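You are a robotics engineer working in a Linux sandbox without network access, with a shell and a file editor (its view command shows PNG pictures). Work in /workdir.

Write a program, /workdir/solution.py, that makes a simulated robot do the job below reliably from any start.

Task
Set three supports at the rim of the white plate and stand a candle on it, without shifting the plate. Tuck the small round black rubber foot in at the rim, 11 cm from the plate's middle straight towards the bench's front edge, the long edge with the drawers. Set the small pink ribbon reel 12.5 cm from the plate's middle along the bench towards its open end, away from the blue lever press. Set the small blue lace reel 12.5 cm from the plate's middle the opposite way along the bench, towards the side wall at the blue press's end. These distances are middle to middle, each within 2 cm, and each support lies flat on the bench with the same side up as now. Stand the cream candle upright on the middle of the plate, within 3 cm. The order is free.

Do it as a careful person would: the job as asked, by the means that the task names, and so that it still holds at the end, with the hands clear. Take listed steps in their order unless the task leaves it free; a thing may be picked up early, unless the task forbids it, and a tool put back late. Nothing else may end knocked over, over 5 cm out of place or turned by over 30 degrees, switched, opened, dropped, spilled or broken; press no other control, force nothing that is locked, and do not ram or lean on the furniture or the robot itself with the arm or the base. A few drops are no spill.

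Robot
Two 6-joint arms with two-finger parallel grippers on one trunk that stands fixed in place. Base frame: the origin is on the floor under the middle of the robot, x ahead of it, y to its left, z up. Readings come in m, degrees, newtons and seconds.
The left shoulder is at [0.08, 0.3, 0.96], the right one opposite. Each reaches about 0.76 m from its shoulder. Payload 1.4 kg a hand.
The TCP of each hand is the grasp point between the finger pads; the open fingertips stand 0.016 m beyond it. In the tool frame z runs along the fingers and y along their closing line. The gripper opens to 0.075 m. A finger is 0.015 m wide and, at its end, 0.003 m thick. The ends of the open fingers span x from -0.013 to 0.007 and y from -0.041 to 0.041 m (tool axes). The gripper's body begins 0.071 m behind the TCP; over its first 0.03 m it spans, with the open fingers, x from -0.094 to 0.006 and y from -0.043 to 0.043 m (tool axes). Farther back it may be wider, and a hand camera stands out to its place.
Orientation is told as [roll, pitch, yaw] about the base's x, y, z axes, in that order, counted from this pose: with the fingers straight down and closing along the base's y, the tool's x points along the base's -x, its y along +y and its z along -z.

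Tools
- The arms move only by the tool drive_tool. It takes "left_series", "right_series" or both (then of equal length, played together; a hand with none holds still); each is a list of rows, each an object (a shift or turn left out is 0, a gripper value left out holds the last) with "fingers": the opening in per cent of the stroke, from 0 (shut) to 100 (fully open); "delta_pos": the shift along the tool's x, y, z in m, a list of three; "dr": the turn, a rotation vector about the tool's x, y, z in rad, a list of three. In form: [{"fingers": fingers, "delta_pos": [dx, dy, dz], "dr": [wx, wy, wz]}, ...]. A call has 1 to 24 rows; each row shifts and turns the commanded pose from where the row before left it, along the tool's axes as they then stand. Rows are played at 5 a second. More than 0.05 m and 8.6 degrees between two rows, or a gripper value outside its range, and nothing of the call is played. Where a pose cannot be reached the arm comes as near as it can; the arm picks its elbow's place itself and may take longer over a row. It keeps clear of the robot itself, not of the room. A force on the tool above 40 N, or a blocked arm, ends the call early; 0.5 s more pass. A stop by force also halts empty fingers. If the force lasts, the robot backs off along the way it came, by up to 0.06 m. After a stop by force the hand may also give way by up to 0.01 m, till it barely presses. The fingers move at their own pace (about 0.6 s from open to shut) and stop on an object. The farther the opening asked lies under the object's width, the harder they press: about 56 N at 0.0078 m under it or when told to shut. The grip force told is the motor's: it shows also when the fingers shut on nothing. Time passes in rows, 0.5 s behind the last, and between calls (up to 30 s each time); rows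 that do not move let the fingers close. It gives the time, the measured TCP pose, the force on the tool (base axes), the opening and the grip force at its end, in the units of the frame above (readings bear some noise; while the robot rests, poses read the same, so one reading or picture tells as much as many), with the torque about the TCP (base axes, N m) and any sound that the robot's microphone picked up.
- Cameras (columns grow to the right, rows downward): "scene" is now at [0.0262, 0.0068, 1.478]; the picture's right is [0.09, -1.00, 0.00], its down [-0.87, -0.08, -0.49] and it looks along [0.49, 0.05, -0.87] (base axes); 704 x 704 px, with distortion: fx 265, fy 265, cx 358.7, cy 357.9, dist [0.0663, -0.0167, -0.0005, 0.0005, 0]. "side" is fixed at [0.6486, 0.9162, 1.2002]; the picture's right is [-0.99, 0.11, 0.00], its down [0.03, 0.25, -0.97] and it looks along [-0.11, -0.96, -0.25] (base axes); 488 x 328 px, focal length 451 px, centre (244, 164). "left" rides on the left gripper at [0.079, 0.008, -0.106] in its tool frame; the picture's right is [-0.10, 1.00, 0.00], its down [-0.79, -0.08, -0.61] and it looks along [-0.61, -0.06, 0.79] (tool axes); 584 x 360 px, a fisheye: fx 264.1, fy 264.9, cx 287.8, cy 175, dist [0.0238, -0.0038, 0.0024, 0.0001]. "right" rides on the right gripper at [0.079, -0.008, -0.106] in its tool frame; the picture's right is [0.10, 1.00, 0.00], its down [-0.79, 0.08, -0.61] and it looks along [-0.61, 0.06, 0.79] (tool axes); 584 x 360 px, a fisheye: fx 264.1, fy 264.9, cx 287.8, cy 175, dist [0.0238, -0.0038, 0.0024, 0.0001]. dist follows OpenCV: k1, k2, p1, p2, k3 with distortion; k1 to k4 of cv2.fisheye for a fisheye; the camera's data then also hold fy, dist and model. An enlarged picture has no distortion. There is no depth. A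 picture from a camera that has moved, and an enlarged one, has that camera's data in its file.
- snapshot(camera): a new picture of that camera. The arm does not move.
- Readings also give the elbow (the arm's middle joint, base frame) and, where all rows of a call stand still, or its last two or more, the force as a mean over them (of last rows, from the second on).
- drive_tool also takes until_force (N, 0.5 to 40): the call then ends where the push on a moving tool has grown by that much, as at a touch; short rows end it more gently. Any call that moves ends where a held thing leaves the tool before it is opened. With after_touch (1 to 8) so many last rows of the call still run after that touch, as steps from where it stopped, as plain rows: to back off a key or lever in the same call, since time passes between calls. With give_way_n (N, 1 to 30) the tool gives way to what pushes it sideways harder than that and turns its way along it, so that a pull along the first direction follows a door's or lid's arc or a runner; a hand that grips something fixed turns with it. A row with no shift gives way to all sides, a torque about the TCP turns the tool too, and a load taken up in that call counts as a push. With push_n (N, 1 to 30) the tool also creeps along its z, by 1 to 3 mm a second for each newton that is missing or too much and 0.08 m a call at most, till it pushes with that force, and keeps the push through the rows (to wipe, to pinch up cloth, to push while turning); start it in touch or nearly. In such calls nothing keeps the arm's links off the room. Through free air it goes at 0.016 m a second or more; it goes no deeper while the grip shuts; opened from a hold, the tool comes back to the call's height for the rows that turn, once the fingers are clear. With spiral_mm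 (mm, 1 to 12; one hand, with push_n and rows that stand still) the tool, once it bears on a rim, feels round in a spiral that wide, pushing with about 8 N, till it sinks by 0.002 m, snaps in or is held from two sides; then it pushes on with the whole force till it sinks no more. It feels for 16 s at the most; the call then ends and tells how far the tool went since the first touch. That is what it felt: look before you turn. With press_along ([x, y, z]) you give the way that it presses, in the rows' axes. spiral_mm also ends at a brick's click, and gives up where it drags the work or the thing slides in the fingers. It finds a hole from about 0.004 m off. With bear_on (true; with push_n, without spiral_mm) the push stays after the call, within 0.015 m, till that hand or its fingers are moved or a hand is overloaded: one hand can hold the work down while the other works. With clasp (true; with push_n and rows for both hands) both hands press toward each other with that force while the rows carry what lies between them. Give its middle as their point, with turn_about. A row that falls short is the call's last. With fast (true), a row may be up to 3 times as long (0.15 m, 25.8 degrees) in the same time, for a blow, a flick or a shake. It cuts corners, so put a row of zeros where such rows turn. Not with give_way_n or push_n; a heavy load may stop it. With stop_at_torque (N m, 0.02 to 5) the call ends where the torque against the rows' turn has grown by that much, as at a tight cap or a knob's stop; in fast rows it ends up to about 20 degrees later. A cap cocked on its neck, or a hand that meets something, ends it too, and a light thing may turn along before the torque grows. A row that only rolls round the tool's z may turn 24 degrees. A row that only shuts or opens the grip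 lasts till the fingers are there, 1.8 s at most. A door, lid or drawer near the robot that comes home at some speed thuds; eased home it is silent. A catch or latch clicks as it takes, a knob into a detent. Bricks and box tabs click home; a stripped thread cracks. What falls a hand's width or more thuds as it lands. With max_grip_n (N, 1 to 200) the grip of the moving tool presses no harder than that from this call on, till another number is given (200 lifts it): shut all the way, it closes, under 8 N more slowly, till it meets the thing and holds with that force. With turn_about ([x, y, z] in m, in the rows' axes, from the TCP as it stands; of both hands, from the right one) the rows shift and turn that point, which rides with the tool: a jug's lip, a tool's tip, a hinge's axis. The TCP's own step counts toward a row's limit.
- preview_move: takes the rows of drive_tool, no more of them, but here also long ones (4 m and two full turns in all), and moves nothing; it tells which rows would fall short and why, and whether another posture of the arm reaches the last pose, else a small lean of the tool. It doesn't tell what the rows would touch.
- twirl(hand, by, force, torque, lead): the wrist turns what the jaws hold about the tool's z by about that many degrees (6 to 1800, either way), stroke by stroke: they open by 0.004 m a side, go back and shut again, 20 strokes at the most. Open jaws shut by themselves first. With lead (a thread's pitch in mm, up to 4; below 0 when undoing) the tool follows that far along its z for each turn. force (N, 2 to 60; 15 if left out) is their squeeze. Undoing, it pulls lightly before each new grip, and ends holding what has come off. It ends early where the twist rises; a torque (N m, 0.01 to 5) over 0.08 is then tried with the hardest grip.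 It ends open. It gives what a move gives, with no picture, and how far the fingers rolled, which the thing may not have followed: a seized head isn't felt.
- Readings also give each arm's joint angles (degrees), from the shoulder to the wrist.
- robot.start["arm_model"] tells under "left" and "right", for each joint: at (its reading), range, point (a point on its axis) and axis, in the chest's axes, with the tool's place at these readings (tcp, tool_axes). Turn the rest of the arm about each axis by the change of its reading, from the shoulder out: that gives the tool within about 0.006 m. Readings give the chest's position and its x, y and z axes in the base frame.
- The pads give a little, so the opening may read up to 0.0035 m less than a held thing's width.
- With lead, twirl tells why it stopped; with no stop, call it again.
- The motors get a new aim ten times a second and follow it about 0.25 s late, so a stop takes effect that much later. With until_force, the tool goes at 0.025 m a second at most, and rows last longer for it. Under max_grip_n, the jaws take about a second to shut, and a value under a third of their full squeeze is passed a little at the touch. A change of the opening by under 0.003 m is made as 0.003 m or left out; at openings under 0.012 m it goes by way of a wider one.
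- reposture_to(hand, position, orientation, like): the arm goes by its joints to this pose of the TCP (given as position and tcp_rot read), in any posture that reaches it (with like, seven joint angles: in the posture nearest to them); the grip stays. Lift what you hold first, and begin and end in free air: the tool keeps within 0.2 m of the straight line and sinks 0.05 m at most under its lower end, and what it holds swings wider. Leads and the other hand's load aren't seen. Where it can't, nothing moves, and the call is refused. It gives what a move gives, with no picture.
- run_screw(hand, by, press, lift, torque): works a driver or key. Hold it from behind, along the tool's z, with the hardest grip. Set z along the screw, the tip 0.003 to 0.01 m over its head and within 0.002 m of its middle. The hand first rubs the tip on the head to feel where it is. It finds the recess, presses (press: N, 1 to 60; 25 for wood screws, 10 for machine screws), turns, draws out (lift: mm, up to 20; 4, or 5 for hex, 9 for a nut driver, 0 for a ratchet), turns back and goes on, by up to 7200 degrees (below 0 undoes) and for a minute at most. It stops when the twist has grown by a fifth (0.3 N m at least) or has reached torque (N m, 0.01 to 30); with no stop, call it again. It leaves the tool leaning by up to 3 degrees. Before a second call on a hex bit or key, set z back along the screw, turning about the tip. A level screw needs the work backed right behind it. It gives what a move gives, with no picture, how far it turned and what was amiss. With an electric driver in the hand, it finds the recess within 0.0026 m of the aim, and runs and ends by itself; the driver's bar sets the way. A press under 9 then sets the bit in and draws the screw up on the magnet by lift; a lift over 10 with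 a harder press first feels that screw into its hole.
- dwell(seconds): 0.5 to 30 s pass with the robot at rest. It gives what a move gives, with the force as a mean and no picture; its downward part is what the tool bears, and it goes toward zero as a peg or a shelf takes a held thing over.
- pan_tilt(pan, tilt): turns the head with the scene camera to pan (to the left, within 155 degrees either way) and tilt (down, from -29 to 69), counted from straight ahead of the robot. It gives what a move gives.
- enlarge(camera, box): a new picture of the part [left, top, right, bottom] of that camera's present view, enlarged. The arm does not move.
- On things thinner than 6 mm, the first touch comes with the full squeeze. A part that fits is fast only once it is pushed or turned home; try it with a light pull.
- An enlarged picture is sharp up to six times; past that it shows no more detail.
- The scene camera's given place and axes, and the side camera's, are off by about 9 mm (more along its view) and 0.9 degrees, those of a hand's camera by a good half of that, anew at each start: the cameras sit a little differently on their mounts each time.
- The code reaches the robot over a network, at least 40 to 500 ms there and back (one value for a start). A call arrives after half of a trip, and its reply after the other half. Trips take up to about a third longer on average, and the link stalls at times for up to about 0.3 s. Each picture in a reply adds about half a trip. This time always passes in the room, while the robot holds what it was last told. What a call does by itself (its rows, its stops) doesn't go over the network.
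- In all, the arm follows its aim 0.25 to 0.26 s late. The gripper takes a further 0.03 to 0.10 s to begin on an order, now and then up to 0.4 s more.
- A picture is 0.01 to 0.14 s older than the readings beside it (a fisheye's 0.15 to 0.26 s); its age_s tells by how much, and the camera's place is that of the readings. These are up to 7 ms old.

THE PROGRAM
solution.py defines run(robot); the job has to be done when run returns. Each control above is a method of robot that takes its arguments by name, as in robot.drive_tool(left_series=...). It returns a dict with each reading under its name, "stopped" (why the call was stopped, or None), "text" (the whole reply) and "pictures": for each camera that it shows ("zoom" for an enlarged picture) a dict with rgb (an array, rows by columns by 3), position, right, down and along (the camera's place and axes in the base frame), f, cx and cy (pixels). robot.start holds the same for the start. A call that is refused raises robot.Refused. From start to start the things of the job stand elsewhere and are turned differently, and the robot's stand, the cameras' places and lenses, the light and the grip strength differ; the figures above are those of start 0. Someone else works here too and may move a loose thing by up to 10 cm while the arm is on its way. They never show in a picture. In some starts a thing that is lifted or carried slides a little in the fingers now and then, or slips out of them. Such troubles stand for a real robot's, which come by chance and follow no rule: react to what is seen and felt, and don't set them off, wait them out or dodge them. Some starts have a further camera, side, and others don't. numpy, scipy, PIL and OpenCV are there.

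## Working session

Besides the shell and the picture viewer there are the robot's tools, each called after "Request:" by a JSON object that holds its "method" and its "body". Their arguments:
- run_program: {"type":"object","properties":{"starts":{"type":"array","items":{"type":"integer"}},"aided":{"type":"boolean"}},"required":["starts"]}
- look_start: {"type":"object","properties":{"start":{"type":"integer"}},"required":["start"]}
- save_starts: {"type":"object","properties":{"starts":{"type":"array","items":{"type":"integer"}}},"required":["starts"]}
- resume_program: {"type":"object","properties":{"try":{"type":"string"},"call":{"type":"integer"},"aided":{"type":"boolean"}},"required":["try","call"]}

Start 0 reads:
clock: 0.0
left_position: [0.398, 0.3015, 0.8862]
left_tcp_rot: [-0.3, -0.3, 0.0]
left_wrist_force: [-0.9, -0.3, -0.1]
left_torque: [-0.01, -0.03, 0.0]
left_width: 0.0749
left_grip_force: 0.0
left_joint angles: [-0.3, 26.7, 0.0, 93.0, 60.1, 89.7, -0.3]
left_elbow: [0.199, 0.301, 1.1958]
right_position: [0.3522, -0.507, 0.887]
right_tcp_rot: [-0.4, -0.5, -0.2]
right_wrist_force: [-0.4, 0.3, -0.4]
right_torque: [0.03, 0.0, 0.0]
right_width: 0.0749
right_grip_force: 0.0
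right_joint angles: [-31.6, 29.1, 0.0, 89.2, 61.1, 90.1, -31.4]
right_elbow: [0.1859, -0.3779, 1.1911]
chest position: [0.0001, 0.0001, 0.9601]
chest axes: [[1.0, 0.0, 0.0], [0.0, 1.0, 0.0], [0.0, 0.0, 1.0]]
head pan, tilt: [5.4, 60.4]
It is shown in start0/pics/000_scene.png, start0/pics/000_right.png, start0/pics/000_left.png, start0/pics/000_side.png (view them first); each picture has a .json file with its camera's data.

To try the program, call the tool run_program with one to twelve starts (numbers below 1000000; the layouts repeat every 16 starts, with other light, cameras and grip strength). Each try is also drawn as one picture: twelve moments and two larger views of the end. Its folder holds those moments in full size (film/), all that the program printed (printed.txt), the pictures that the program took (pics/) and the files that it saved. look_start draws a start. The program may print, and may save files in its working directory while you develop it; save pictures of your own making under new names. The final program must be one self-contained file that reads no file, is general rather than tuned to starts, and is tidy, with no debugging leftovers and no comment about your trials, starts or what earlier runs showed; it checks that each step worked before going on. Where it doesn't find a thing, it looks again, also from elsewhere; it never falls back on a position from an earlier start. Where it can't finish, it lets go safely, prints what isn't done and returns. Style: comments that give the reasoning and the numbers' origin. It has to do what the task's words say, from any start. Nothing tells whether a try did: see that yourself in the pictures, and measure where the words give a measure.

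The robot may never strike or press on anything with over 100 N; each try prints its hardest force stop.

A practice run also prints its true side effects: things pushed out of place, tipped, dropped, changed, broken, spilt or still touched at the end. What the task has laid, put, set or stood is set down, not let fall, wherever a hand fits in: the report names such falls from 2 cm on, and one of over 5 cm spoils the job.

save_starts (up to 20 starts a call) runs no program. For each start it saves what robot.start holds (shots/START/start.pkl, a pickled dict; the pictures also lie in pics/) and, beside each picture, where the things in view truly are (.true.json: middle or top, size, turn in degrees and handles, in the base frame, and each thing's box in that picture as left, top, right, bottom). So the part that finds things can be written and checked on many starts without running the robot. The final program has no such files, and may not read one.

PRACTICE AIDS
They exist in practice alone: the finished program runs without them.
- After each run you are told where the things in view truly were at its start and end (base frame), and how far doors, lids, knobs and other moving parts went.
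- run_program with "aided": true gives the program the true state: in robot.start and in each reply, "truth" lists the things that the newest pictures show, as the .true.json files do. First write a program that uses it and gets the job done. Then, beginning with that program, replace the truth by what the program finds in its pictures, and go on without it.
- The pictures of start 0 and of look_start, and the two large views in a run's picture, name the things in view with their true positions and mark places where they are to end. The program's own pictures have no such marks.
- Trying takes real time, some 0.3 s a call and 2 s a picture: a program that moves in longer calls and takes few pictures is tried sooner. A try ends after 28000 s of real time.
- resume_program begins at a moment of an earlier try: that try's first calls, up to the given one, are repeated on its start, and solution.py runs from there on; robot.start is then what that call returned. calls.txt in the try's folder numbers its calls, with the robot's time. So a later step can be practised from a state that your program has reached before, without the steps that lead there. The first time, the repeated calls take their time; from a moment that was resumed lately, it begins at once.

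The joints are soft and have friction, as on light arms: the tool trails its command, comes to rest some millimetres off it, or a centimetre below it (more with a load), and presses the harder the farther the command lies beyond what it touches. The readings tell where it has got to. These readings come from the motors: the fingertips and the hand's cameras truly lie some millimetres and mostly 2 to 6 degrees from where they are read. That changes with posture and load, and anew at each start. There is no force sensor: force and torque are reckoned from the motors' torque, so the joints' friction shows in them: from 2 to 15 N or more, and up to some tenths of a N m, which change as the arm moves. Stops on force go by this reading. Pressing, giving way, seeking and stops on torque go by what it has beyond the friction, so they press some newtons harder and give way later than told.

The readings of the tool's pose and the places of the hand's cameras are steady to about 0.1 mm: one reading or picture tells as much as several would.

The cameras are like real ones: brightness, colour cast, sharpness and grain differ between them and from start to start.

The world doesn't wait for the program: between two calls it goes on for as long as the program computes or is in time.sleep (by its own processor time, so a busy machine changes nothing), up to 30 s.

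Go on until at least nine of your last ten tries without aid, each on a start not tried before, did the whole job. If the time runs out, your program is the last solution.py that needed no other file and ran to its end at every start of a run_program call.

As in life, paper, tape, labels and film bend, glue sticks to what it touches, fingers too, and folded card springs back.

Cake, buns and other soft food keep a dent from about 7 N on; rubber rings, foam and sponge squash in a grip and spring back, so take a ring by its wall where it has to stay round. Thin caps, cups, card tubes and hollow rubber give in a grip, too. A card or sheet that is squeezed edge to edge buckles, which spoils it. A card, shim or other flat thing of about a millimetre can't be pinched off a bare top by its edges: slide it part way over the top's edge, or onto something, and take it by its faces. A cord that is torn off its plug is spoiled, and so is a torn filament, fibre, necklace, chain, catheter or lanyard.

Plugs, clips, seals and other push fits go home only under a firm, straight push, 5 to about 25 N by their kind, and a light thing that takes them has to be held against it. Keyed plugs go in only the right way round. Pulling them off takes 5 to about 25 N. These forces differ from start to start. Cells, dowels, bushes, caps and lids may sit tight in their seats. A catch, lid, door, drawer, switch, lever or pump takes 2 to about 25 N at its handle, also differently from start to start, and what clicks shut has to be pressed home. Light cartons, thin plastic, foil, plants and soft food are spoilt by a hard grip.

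```bash
cd /workdir; ls -laR . | head -50; cat start0/pics/*.json; nproc; python3 -c "import cv2, numpy, scipy; print(cv2.__version__, numpy.__version__, scipy.__version__)"; python3 --version; pip list 2>/dev/null
```

```text
.:
total 16
drwxr-xr-x  4 agent agent 4096 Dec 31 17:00 .
drwxr-xr-x 22 root  root  4096 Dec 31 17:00 ..
drwxr-xr-x  2 agent agent 4096 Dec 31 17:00 pics
drwxr-xr-x  3 agent agent 4096 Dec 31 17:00 start0

./pics:
total 8
drwxr-xr-x 2 agent agent 4096 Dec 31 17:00 .
drwxr-xr-x 4 agent agent 4096 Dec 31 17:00 ..

./start0:
total 12
drwxr-xr-x 3 agent agent 4096 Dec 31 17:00 .
drwxr-xr-x 4 agent agent 4096 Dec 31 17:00 ..
drwxr-xr-x 2 agent agent 4096 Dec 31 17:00 pics

./start0/pics:
total 1740
drwxr-xr-x 2 agent agent   4096 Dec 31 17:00 .
drwxr-xr-x 3 agent agent   4096 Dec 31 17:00 ..
-rw-r--r-- 1 agent agent    275 Jan  1  1970 000_left.json
-rw-r--r-- 1 agent agent 311082 Jan  1  1970 000_left.png
-rw-r--r-- 1 agent agent    275 Jan  1  1970 000_right.json
-rw-r--r-- 1 agent agent 324672 Jan  1  1970 000_right.png
-rw-r--r-- 1 agent agent    276 Jan  1  1970 000_scene.json
-rw-r--r-- 1 agent agent 846286 Jan  1  1970 000_scene.png
-rw-r--r-- 1 agent agent    196 Jan  1  1970 000_side.json
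-rw-r--r-- 1 agent agent 268448 Jan  1  1970 000_side.png
{"position": [0.3176, 0.3095, 0.9922], "right": [0.0951, 0.9955, -0.0051], "down": [0.7848, -0.0717, 0.6156], "along": [0.6124, -0.0625, -0.788], "f": 264.1, "cx": 287.8, "cy": 175.0, "fy": 264.9, "dist": [0.0238, -0.0038, 0.0024, 0.0001], "model": "fisheye", "age_s": 0.241}{"position": [0.2715, -0.514, 0.9922], "right": [-0.0963, 0.9953, -0.0087], "down": [0.7826, 0.0811, 0.6173], "along": [0.6151, 0.0526, -0.7867], "f": 264.1, "cx": 287.8, "cy": 175.0, "fy": 264.9, "dist": [0.0238, -0.0038, 0.0024, 0.0001], "model": "fisheye", "age_s": 0.225}{"position": [0.0262, 0.0068, 1.478], "right": [0.0935, -0.9956, 0.0], "down": [-0.8655, -0.0812, -0.4943], "along": [0.4921, 0.0462, -0.8693], "f": 265.0, "cx": 358.7, "cy": 357.9, "fy": 265.0, "dist": [0.0663, -0.0167, -0.0005, 0.0005, 0], "model": "radial", "age_s": 0.064}{"position": [0.6486, 0.9162, 1.2002], "right": [-0.9936, 0.1132, 0.0], "down": [0.028, 0.2453, -0.969], "along": [-0.1097, -0.9628, -0.2469], "f": 450.6, "cx": 244.0, "cy": 164.0, "age_s": 0.069}2
4.12.0 2.3.5 1.16.1
Python 3.13.15
```

View /workdir/start0/pics/000_scene.png

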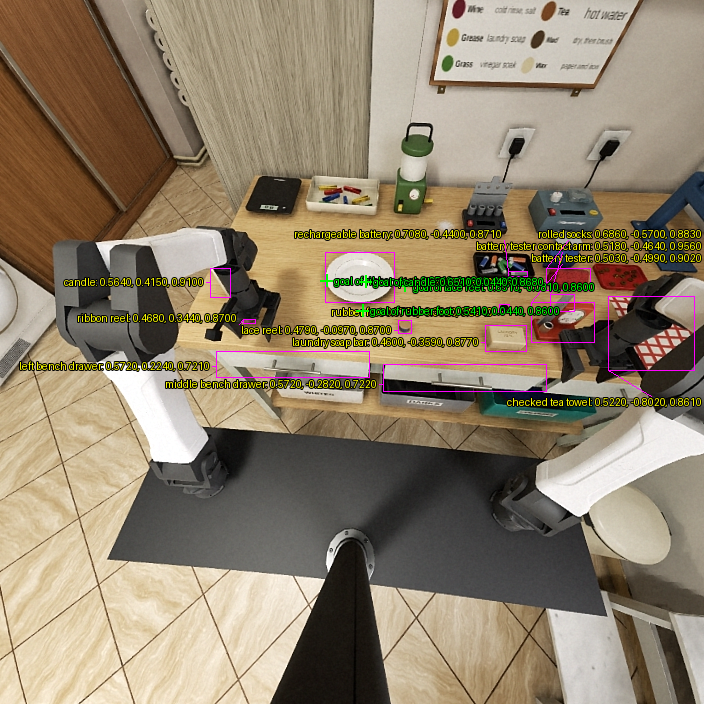

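View /workdir/start0/pics/000_right.png

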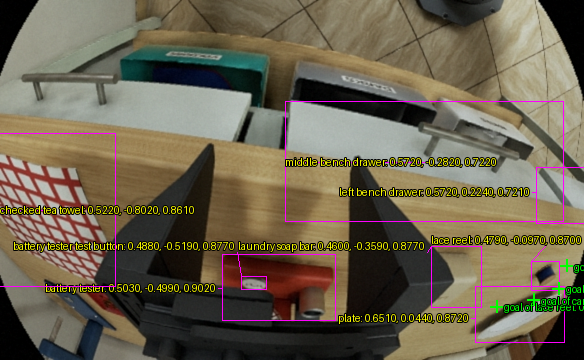

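View /workdir/start0/pics/000_left.png

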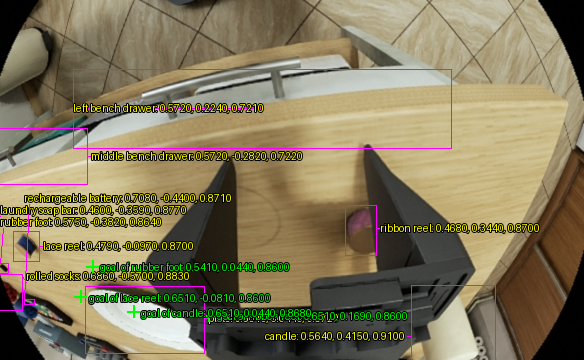

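View /workdir/start0/pics/000_side.png

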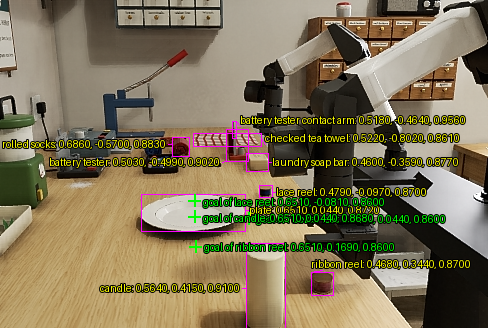

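Request:
{"method": "save_starts", "body": {"starts": [0,1,2,3,4,5,6,7,8,9,10,11,12,13,14,15]}}

```text
shots/0: start.pkl, pics/000_scene.true.json, pics/000_right.true.json, pics/000_left.true.json, pics/000_side.true.json
shots/1: start.pkl, pics/000_scene.true.json, pics/000_right.true.json, pics/000_left.true.json, pics/000_side.true.json
shots/2: start.pkl, pics/000_scene.true.json, pics/000_right.true.json, pics/000_left.true.json, pics/000_side.true.json
shots/3: start.pkl, pics/000_scene.true.json, pics/000_right.true.json, pics/000_left.true.json, pics/000_side.true.json
shots/4: start.pkl, pics/000_scene.true.json, pics/000_right.true.json, pics/000_left.true.json, pics/000_side.true.json
shots/5: start.pkl, pics/000_scene.true.json, pics/000_right.true.json, pics/000_left.true.json, pics/000_side.true.json
shots/6: start.pkl, pics/000_scene.true.json, pics/000_right.true.json, pics/000_left.true.json, pics/000_side.true.json
shots/7: start.pkl, pics/000_scene.true.json, pics/000_right.true.json, pics/000_left.true.json, pics/000_side.true.json
shots/8: start.pkl, pics/000_scene.true.json, pics/000_right.true.json, pics/000_left.true.json, pics/000_side.true.json
shots/9: start.pkl, pics/000_scene.true.json, pics/000_right.true.json, pics/000_left.true.json, pics/000_side.true.json
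shots/10: start.pkl, pics/000_scene.true.json, pics/000_right.true.json, pics/000_left.true.json, pics/000_side.true.json
shots/11: start.pkl, pics/000_scene.true.json, pics/000_right.true.json, pics/000_left.true.json, pics/000_side.true.json
shots/12: start.pkl, pics/000_scene.true.json, pics/000_right.true.json, pics/000_left.true.json, pics/000_side.true.json
shots/13: start.pkl, pics/000_scene.true.json, pics/000_right.true.json, pics/000_left.true.json, pics/000_side.true.json
shots/14: start.pkl, pics/000_scene.true.json, pics/000_right.true.json, pics/000_left.true.json, pics/000_side.true.json
shots/15: start.pkl, pics/000_scene.true.json, pics/000_right.true.json, pics/000_left.true.json, pics/000_side.true.json
```

```bash
cd /workdir; ls shots/0 shots/0/pics; cat shots/0/pics/000_scene.true.json; echo; python3 -c "
import pickle
s=pickle.load(open('shots/0/start.pkl','rb'))
for k,v in s.items():
    if k=='pictures':
        for c,p in v.items(): print(c,{a:(b.shape if hasattr(b,'shape') and a=='rgb' else b) for a,b in p.items()})
    else: print(k,repr(v))
"
```

```text
shots/0:
pics
start.pkl

shots/0/pics:
000_left.json
000_left.png
000_left.true.json
000_right.json
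000_right.png
000_right.true.json
000_scene.json
000_scene.png
000_scene.true.json
000_side.json
000_side.png
000_side.true.json
{"time_s": 0.0, "things": [{"name": "rubber foot", "centre": [0.575, -0.382, 0.864], "size": [0.022, 0.022, 0.009], "yaw": 122.0, "tilt": 0, "foot_top_z": [0.86, 0.869], "box": [499, 304, 509, 311]}, {"name": "bench front edge", "top": [0.505, -0.282, 0.86], "size": [1.545, 0.23], "yaw": -90.0}, {"name": "ribbon reel", "centre": [0.468, 0.344, 0.87], "size": [0.032, 0.032, 0.02], "yaw": 111.0, "tilt": 0, "foot_top_z": [0.86, 0.88], "box": [243, 319, 255, 323]}, {"name": "bench top", "top": [0.905, -0.282, 0.86], "size": [1.565, 0.52], "yaw": -90.0}, {"name": "lace reel", "centre": [0.479, -0.097, 0.87], "size": [0.032, 0.032, 0.02], "yaw": 155.0, "tilt": 0, "foot_top_z": [0.86, 0.88], "box": [398, 320, 411, 333]}, {"name": "candle", "centre": [0.564, 0.415, 0.91], "size": [0.048, 0.048, 0.1], "yaw": 48.0, "tilt": 0, "foot_top_z": [0.86, 0.96], "box": [210, 268, 230, 297]}, {"name": "plate", "centre": [0.651, 0.044, 0.872], "size": [0.21, 0.21, 0.024], "yaw": -90.0, "tilt": 0, "foot_top_z": [0.86, 0.884], "box": [325, 252, 394, 302]}, {"name": "battery tester test button", "centre": [0.488, -0.519, 0.877], "handles": [[0.488, -0.519, 0.879]], "moves": "slides", "axis": [0.0, 0.0, -1.0], "now": -0.0, "shut_open": [0.0, 0.002]}, {"name": "battery tester", "centre": [0.503, -0.499, 0.902], "size": [0.1, 0.065, 0.085], "yaw": -90.0, "tilt": 0, "foot_top_z": [0.86, 0.945], "box": [531, 302, 594, 342]}, {"name": "battery tester contact arm", "centre": [0.518, -0.464, 0.956], "handles": [[0.52, -0.464, 0.974]], "moves": "turns", "axis": [0.0, 1.0, 0.0], "pivot": [0.515, -0.499, 0.932], "now": 95.0, "shut_open": [0.0, 95.0], "box": [550, 294, 574, 311]},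 {"name": "laundry soap bar", "centre": [0.46, -0.359, 0.877], "size": [0.085, 0.055, 0.034], "yaw": -90.0, "tilt": 0, "foot_top_z": [0.86, 0.894], "box": [485, 325, 526, 351]}, {"name": "left bench drawer", "centre": [0.572, 0.224, 0.721], "handles": [[0.372, 0.224, 0.746]], "moves": "slides", "axis": [-1.0, 0.0, 0.0], "now": 0.0, "shut_open": [0.0, 0.328], "box": [216, 351, 369, 377]}, {"name": "checked tea towel", "centre": [0.522, -0.802, 0.861], "corners": [[0.636, -0.922, 0.861], [0.641, -0.683, 0.861], [0.399, -0.676, 0.861], [0.395, -0.915, 0.861]], "top_z": 0.861, "own_corners": [[0.399, -0.676, 0.861], [0.395, -0.915, 0.861], [0.636, -0.922, 0.861], [0.641, -0.683, 0.861]], "lies_open": 1.0, "box": [608, 296, 694, 370]}, {"name": "rolled socks", "centre": [0.686, -0.57, 0.883], "corners": [[0.713, -0.611, 0.879], [0.713, -0.529, 0.879], [0.662, -0.529, 0.891], [0.662, -0.612, 0.891]], "top_z": 0.909, "box": [546, 268, 590, 290]}, {"name": "middle bench drawer", "centre": [0.572, -0.282, 0.722], "handles": [[0.372, -0.282, 0.746]], "moves": "slides", "axis": [-1.0, 0.0, 0.0], "now": 0.0, "shut_open": [0.0, 0.328], "box": [383, 364, 546, 391]}, {"name": "rechargeable battery", "centre": [0.708, -0.44, 0.871], "size": [0.014, 0.014, 0.05], "yaw": -174.0, "tilt": 90, "foot_top_z": [0.862, 0.879], "box": [508, 271, 527, 276]}]}
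stopped None
text 'clock: 0.0\nleft_position: [0.398, 0.3015, 0.8862]\nleft_tcp_rot: [-0.3, -0.3, 0.0]\nleft_wrist_force: [-0.9, -0.3, -0.1]\nleft_torque: [-0.01, -0.03, 0.0]\nleft_width: 0.0749\nleft_grip_force: 0.0\nleft_joint angles: [-0.3, 26.7, 0.0, 93.0, 60.1, 89.7, -0.3]\nleft_elbow: [0.199, 0.301, 1.1958]\nright_position: [0.3522, -0.507, 0.887]\nright_tcp_rot: [-0.4, -0.5, -0.2]\nright_wrist_force: [-0.4, 0.3, -0.4]\nright_torque: [0.03, 0.0, 0.0]\nright_width: 0.0749\nright_grip_force: 0.0\nright_joint angles: [-31.6, 29.1, 0.0, 89.2, 61.1, 90.1, -31.4]\nright_elbow: [0.1859, -0.3779, 1.1911]\nchest position: [0.0001, 0.0001, 0.9601]\nchest axes: [[1.0, 0.0, 0.0], [0.0, 1.0, 0.0], [0.0, 0.0, 1.0]]\nhead pan, tilt: [5.4, 60.4]'
clock 0.0
left_position [0.398, 0.3015, 0.8862]
left_tcp_rot [-0.3, -0.3, 0.0]
left_wrist_force [-0.9, -0.3, -0.1]
left_torque [-0.01, -0.03, 0.0]
left_width 0.0749
left_grip_force 0.0
left_joint angles [-0.3, 26.7, 0.0, 93.0, 60.1, 89.7, -0.3]
left_elbow [0.199, 0.301, 1.1958]
right_position [0.3522, -0.507, 0.887]
right_tcp_rot [-0.4, -0.5, -0.2]
right_wrist_force [-0.4, 0.3, -0.4]
right_torque [0.03, 0.0, 0.0]
right_width 0.0749
right_grip_force 0.0
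right_joint angles [-31.6, 29.1, 0.0, 89.2, 61.1, 90.1, -31.4]
right_elbow [0.1859, -0.3779, 1.1911]
chest position [0.0001, 0.0001, 0.9601]
chest axes [[1.0, 0.0, 0.0], [0.0, 1.0, 0.0], [0.0, 0.0, 1.0]]
head pan, tilt [5.4, 60.4]
scene {'position': array([0.0262, 0.0068, 1.478 ]), 'right': array([ 0.0935, -0.9956,  0.    ]), 'down': array([-0.8655, -0.0812, -0.4943]), 'along': array([ 0.4921,  0.0462, -0.8693]), 'f': 265.0, 'cx': 358.7, 'cy': 357.9, 'fy': 265.0, 'dist': array([ 0.0663, -0.0167, -0.0005,  0.0005,  0.    ]), 'model': 'radial', 'age_s': 0.064, 'rgb': (704, 704, 3)}
right {'position': array([ 0.2715, -0.514 ,  0.9922]), 'right': array([-0.0963,  0.9953, -0.0087]), 'down': array([0.7826, 0.0811, 0.6173]), 'along': array([ 0.6151,  0.0526, -0.7867]), 'f': 264.1, 'cx': 287.8, 'cy': 175.0, 'fy': 264.9, 'dist': array([ 0.0238, -0.0038,  0.0024,  0.0001]), 'model': 'fisheye', 'age_s': 0.225, 'rgb': (360, 584, 3)}
left {'position': array([0.3176, 0.3095, 0.9922]), 'right': array([ 0.0951,  0.9955, -0.0051]), 'down': array([ 0.7848, -0.0717,  0.6156]), 'along': array([ 0.6124, -0.0625, -0.788 ]), 'f': 264.1, 'cx': 287.8, 'cy': 175.0, 'fy': 264.9, 'dist': array([ 0.0238, -0.0038,  0.0024,  0.0001]), 'model': 'fisheye', 'age_s': 0.241, 'rgb': (360, 584, 3)}
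side {'position': array([0.6486, 0.9162, 1.2002]), 'right': array([-0.9936,  0.1132,  0.    ]), 'down': array([ 0.028 ,  0.2453, -0.969 ]), 'along': array([-0.1097, -0.9628, -0.2469]), 'f': 450.6, 'cx': 244.0, 'cy': 164.0, 'age_s': 0.069, 'rgb': (328, 488, 3)}
arm_model {'left': {'at': [-0.33, 26.69, 0.0, 93.0, 60.05, 89.73, -0.28], 'range': [[-148.0, 173.0], [-88.0, 118.0], [0.0, 0.0], [2.0, 175.0], [-88.0, 88.0], [2.0, 178.0], [-118.0, 118.0]], 'point': [[0.06, 0.3, -0.0409], [0.08, 0.3001, 0.0], [0.08, 0.3001, 0.0], [0.1986, 0.3008, 0.2359], [0.4411, 0.3021, 0.1666], [0.4809, 0.3024, 0.0928], [0.4416, 0.302, 0.0573]], 'axis': [[0.0, 0.0, -1.0], [-0.0057, 1.0, 0.0], [0.0, 0.0, 0.0], [-0.0057, 1.0, 0.0], [-0.0057, 1.0, 0.0], [1.0, 0.0057, 0.0045], [-0.0045, 0.0047, 1.0]], 'slides': [False, False, False, False, False, False, False], 'tcp': [0.3982, 0.3014, -0.0739], 'tool_axes': [[-1.0, -0.0007, -0.0045], [-0.0007, 1.0, -0.0047], [0.0045, -0.0047, -1.0]]}, 'right': {'at': [-31.57, 29.05, 0.0, 89.24, 61.1, 90.13, -31.39], 'range': [[-148.0, 173.0], [-88.0, 118.0], [0.0, 0.0], [2.0, 175.0], [-88.0, 88.0], [2.0, 178.0], [-118.0, 118.0]], 'point': [[0.06, -0.3, -0.0409], [0.0771, -0.3104, 0.0], [0.0771, -0.3104, 0.0], [0.1863, -0.3776, 0.2308], [0.3943, -0.5054, 0.1675], [0.4286, -0.5265, 0.0939], [0.3953, -0.5061, 0.0582]], 'axis': [[0.0, 0.0, 1.0], [0.5235, 0.852, 0.0], [0.0, 0.0, 0.0], [0.5235, 0.852, 0.0], [0.5235, 0.852, 0.0], [-0.852, 0.5235, -0.0106], [0.0078, -0.0075, -0.9999]], 'slides': [False, False, False, False, False, False, False], 'tcp': [0.3523, -0.507, -0.0731], 'tool_axes': [[-1.0, 0.003, -0.0079], [0.0031, 1.0, -0.0075], [0.0078, -0.0075, -0.9999]]}}
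```

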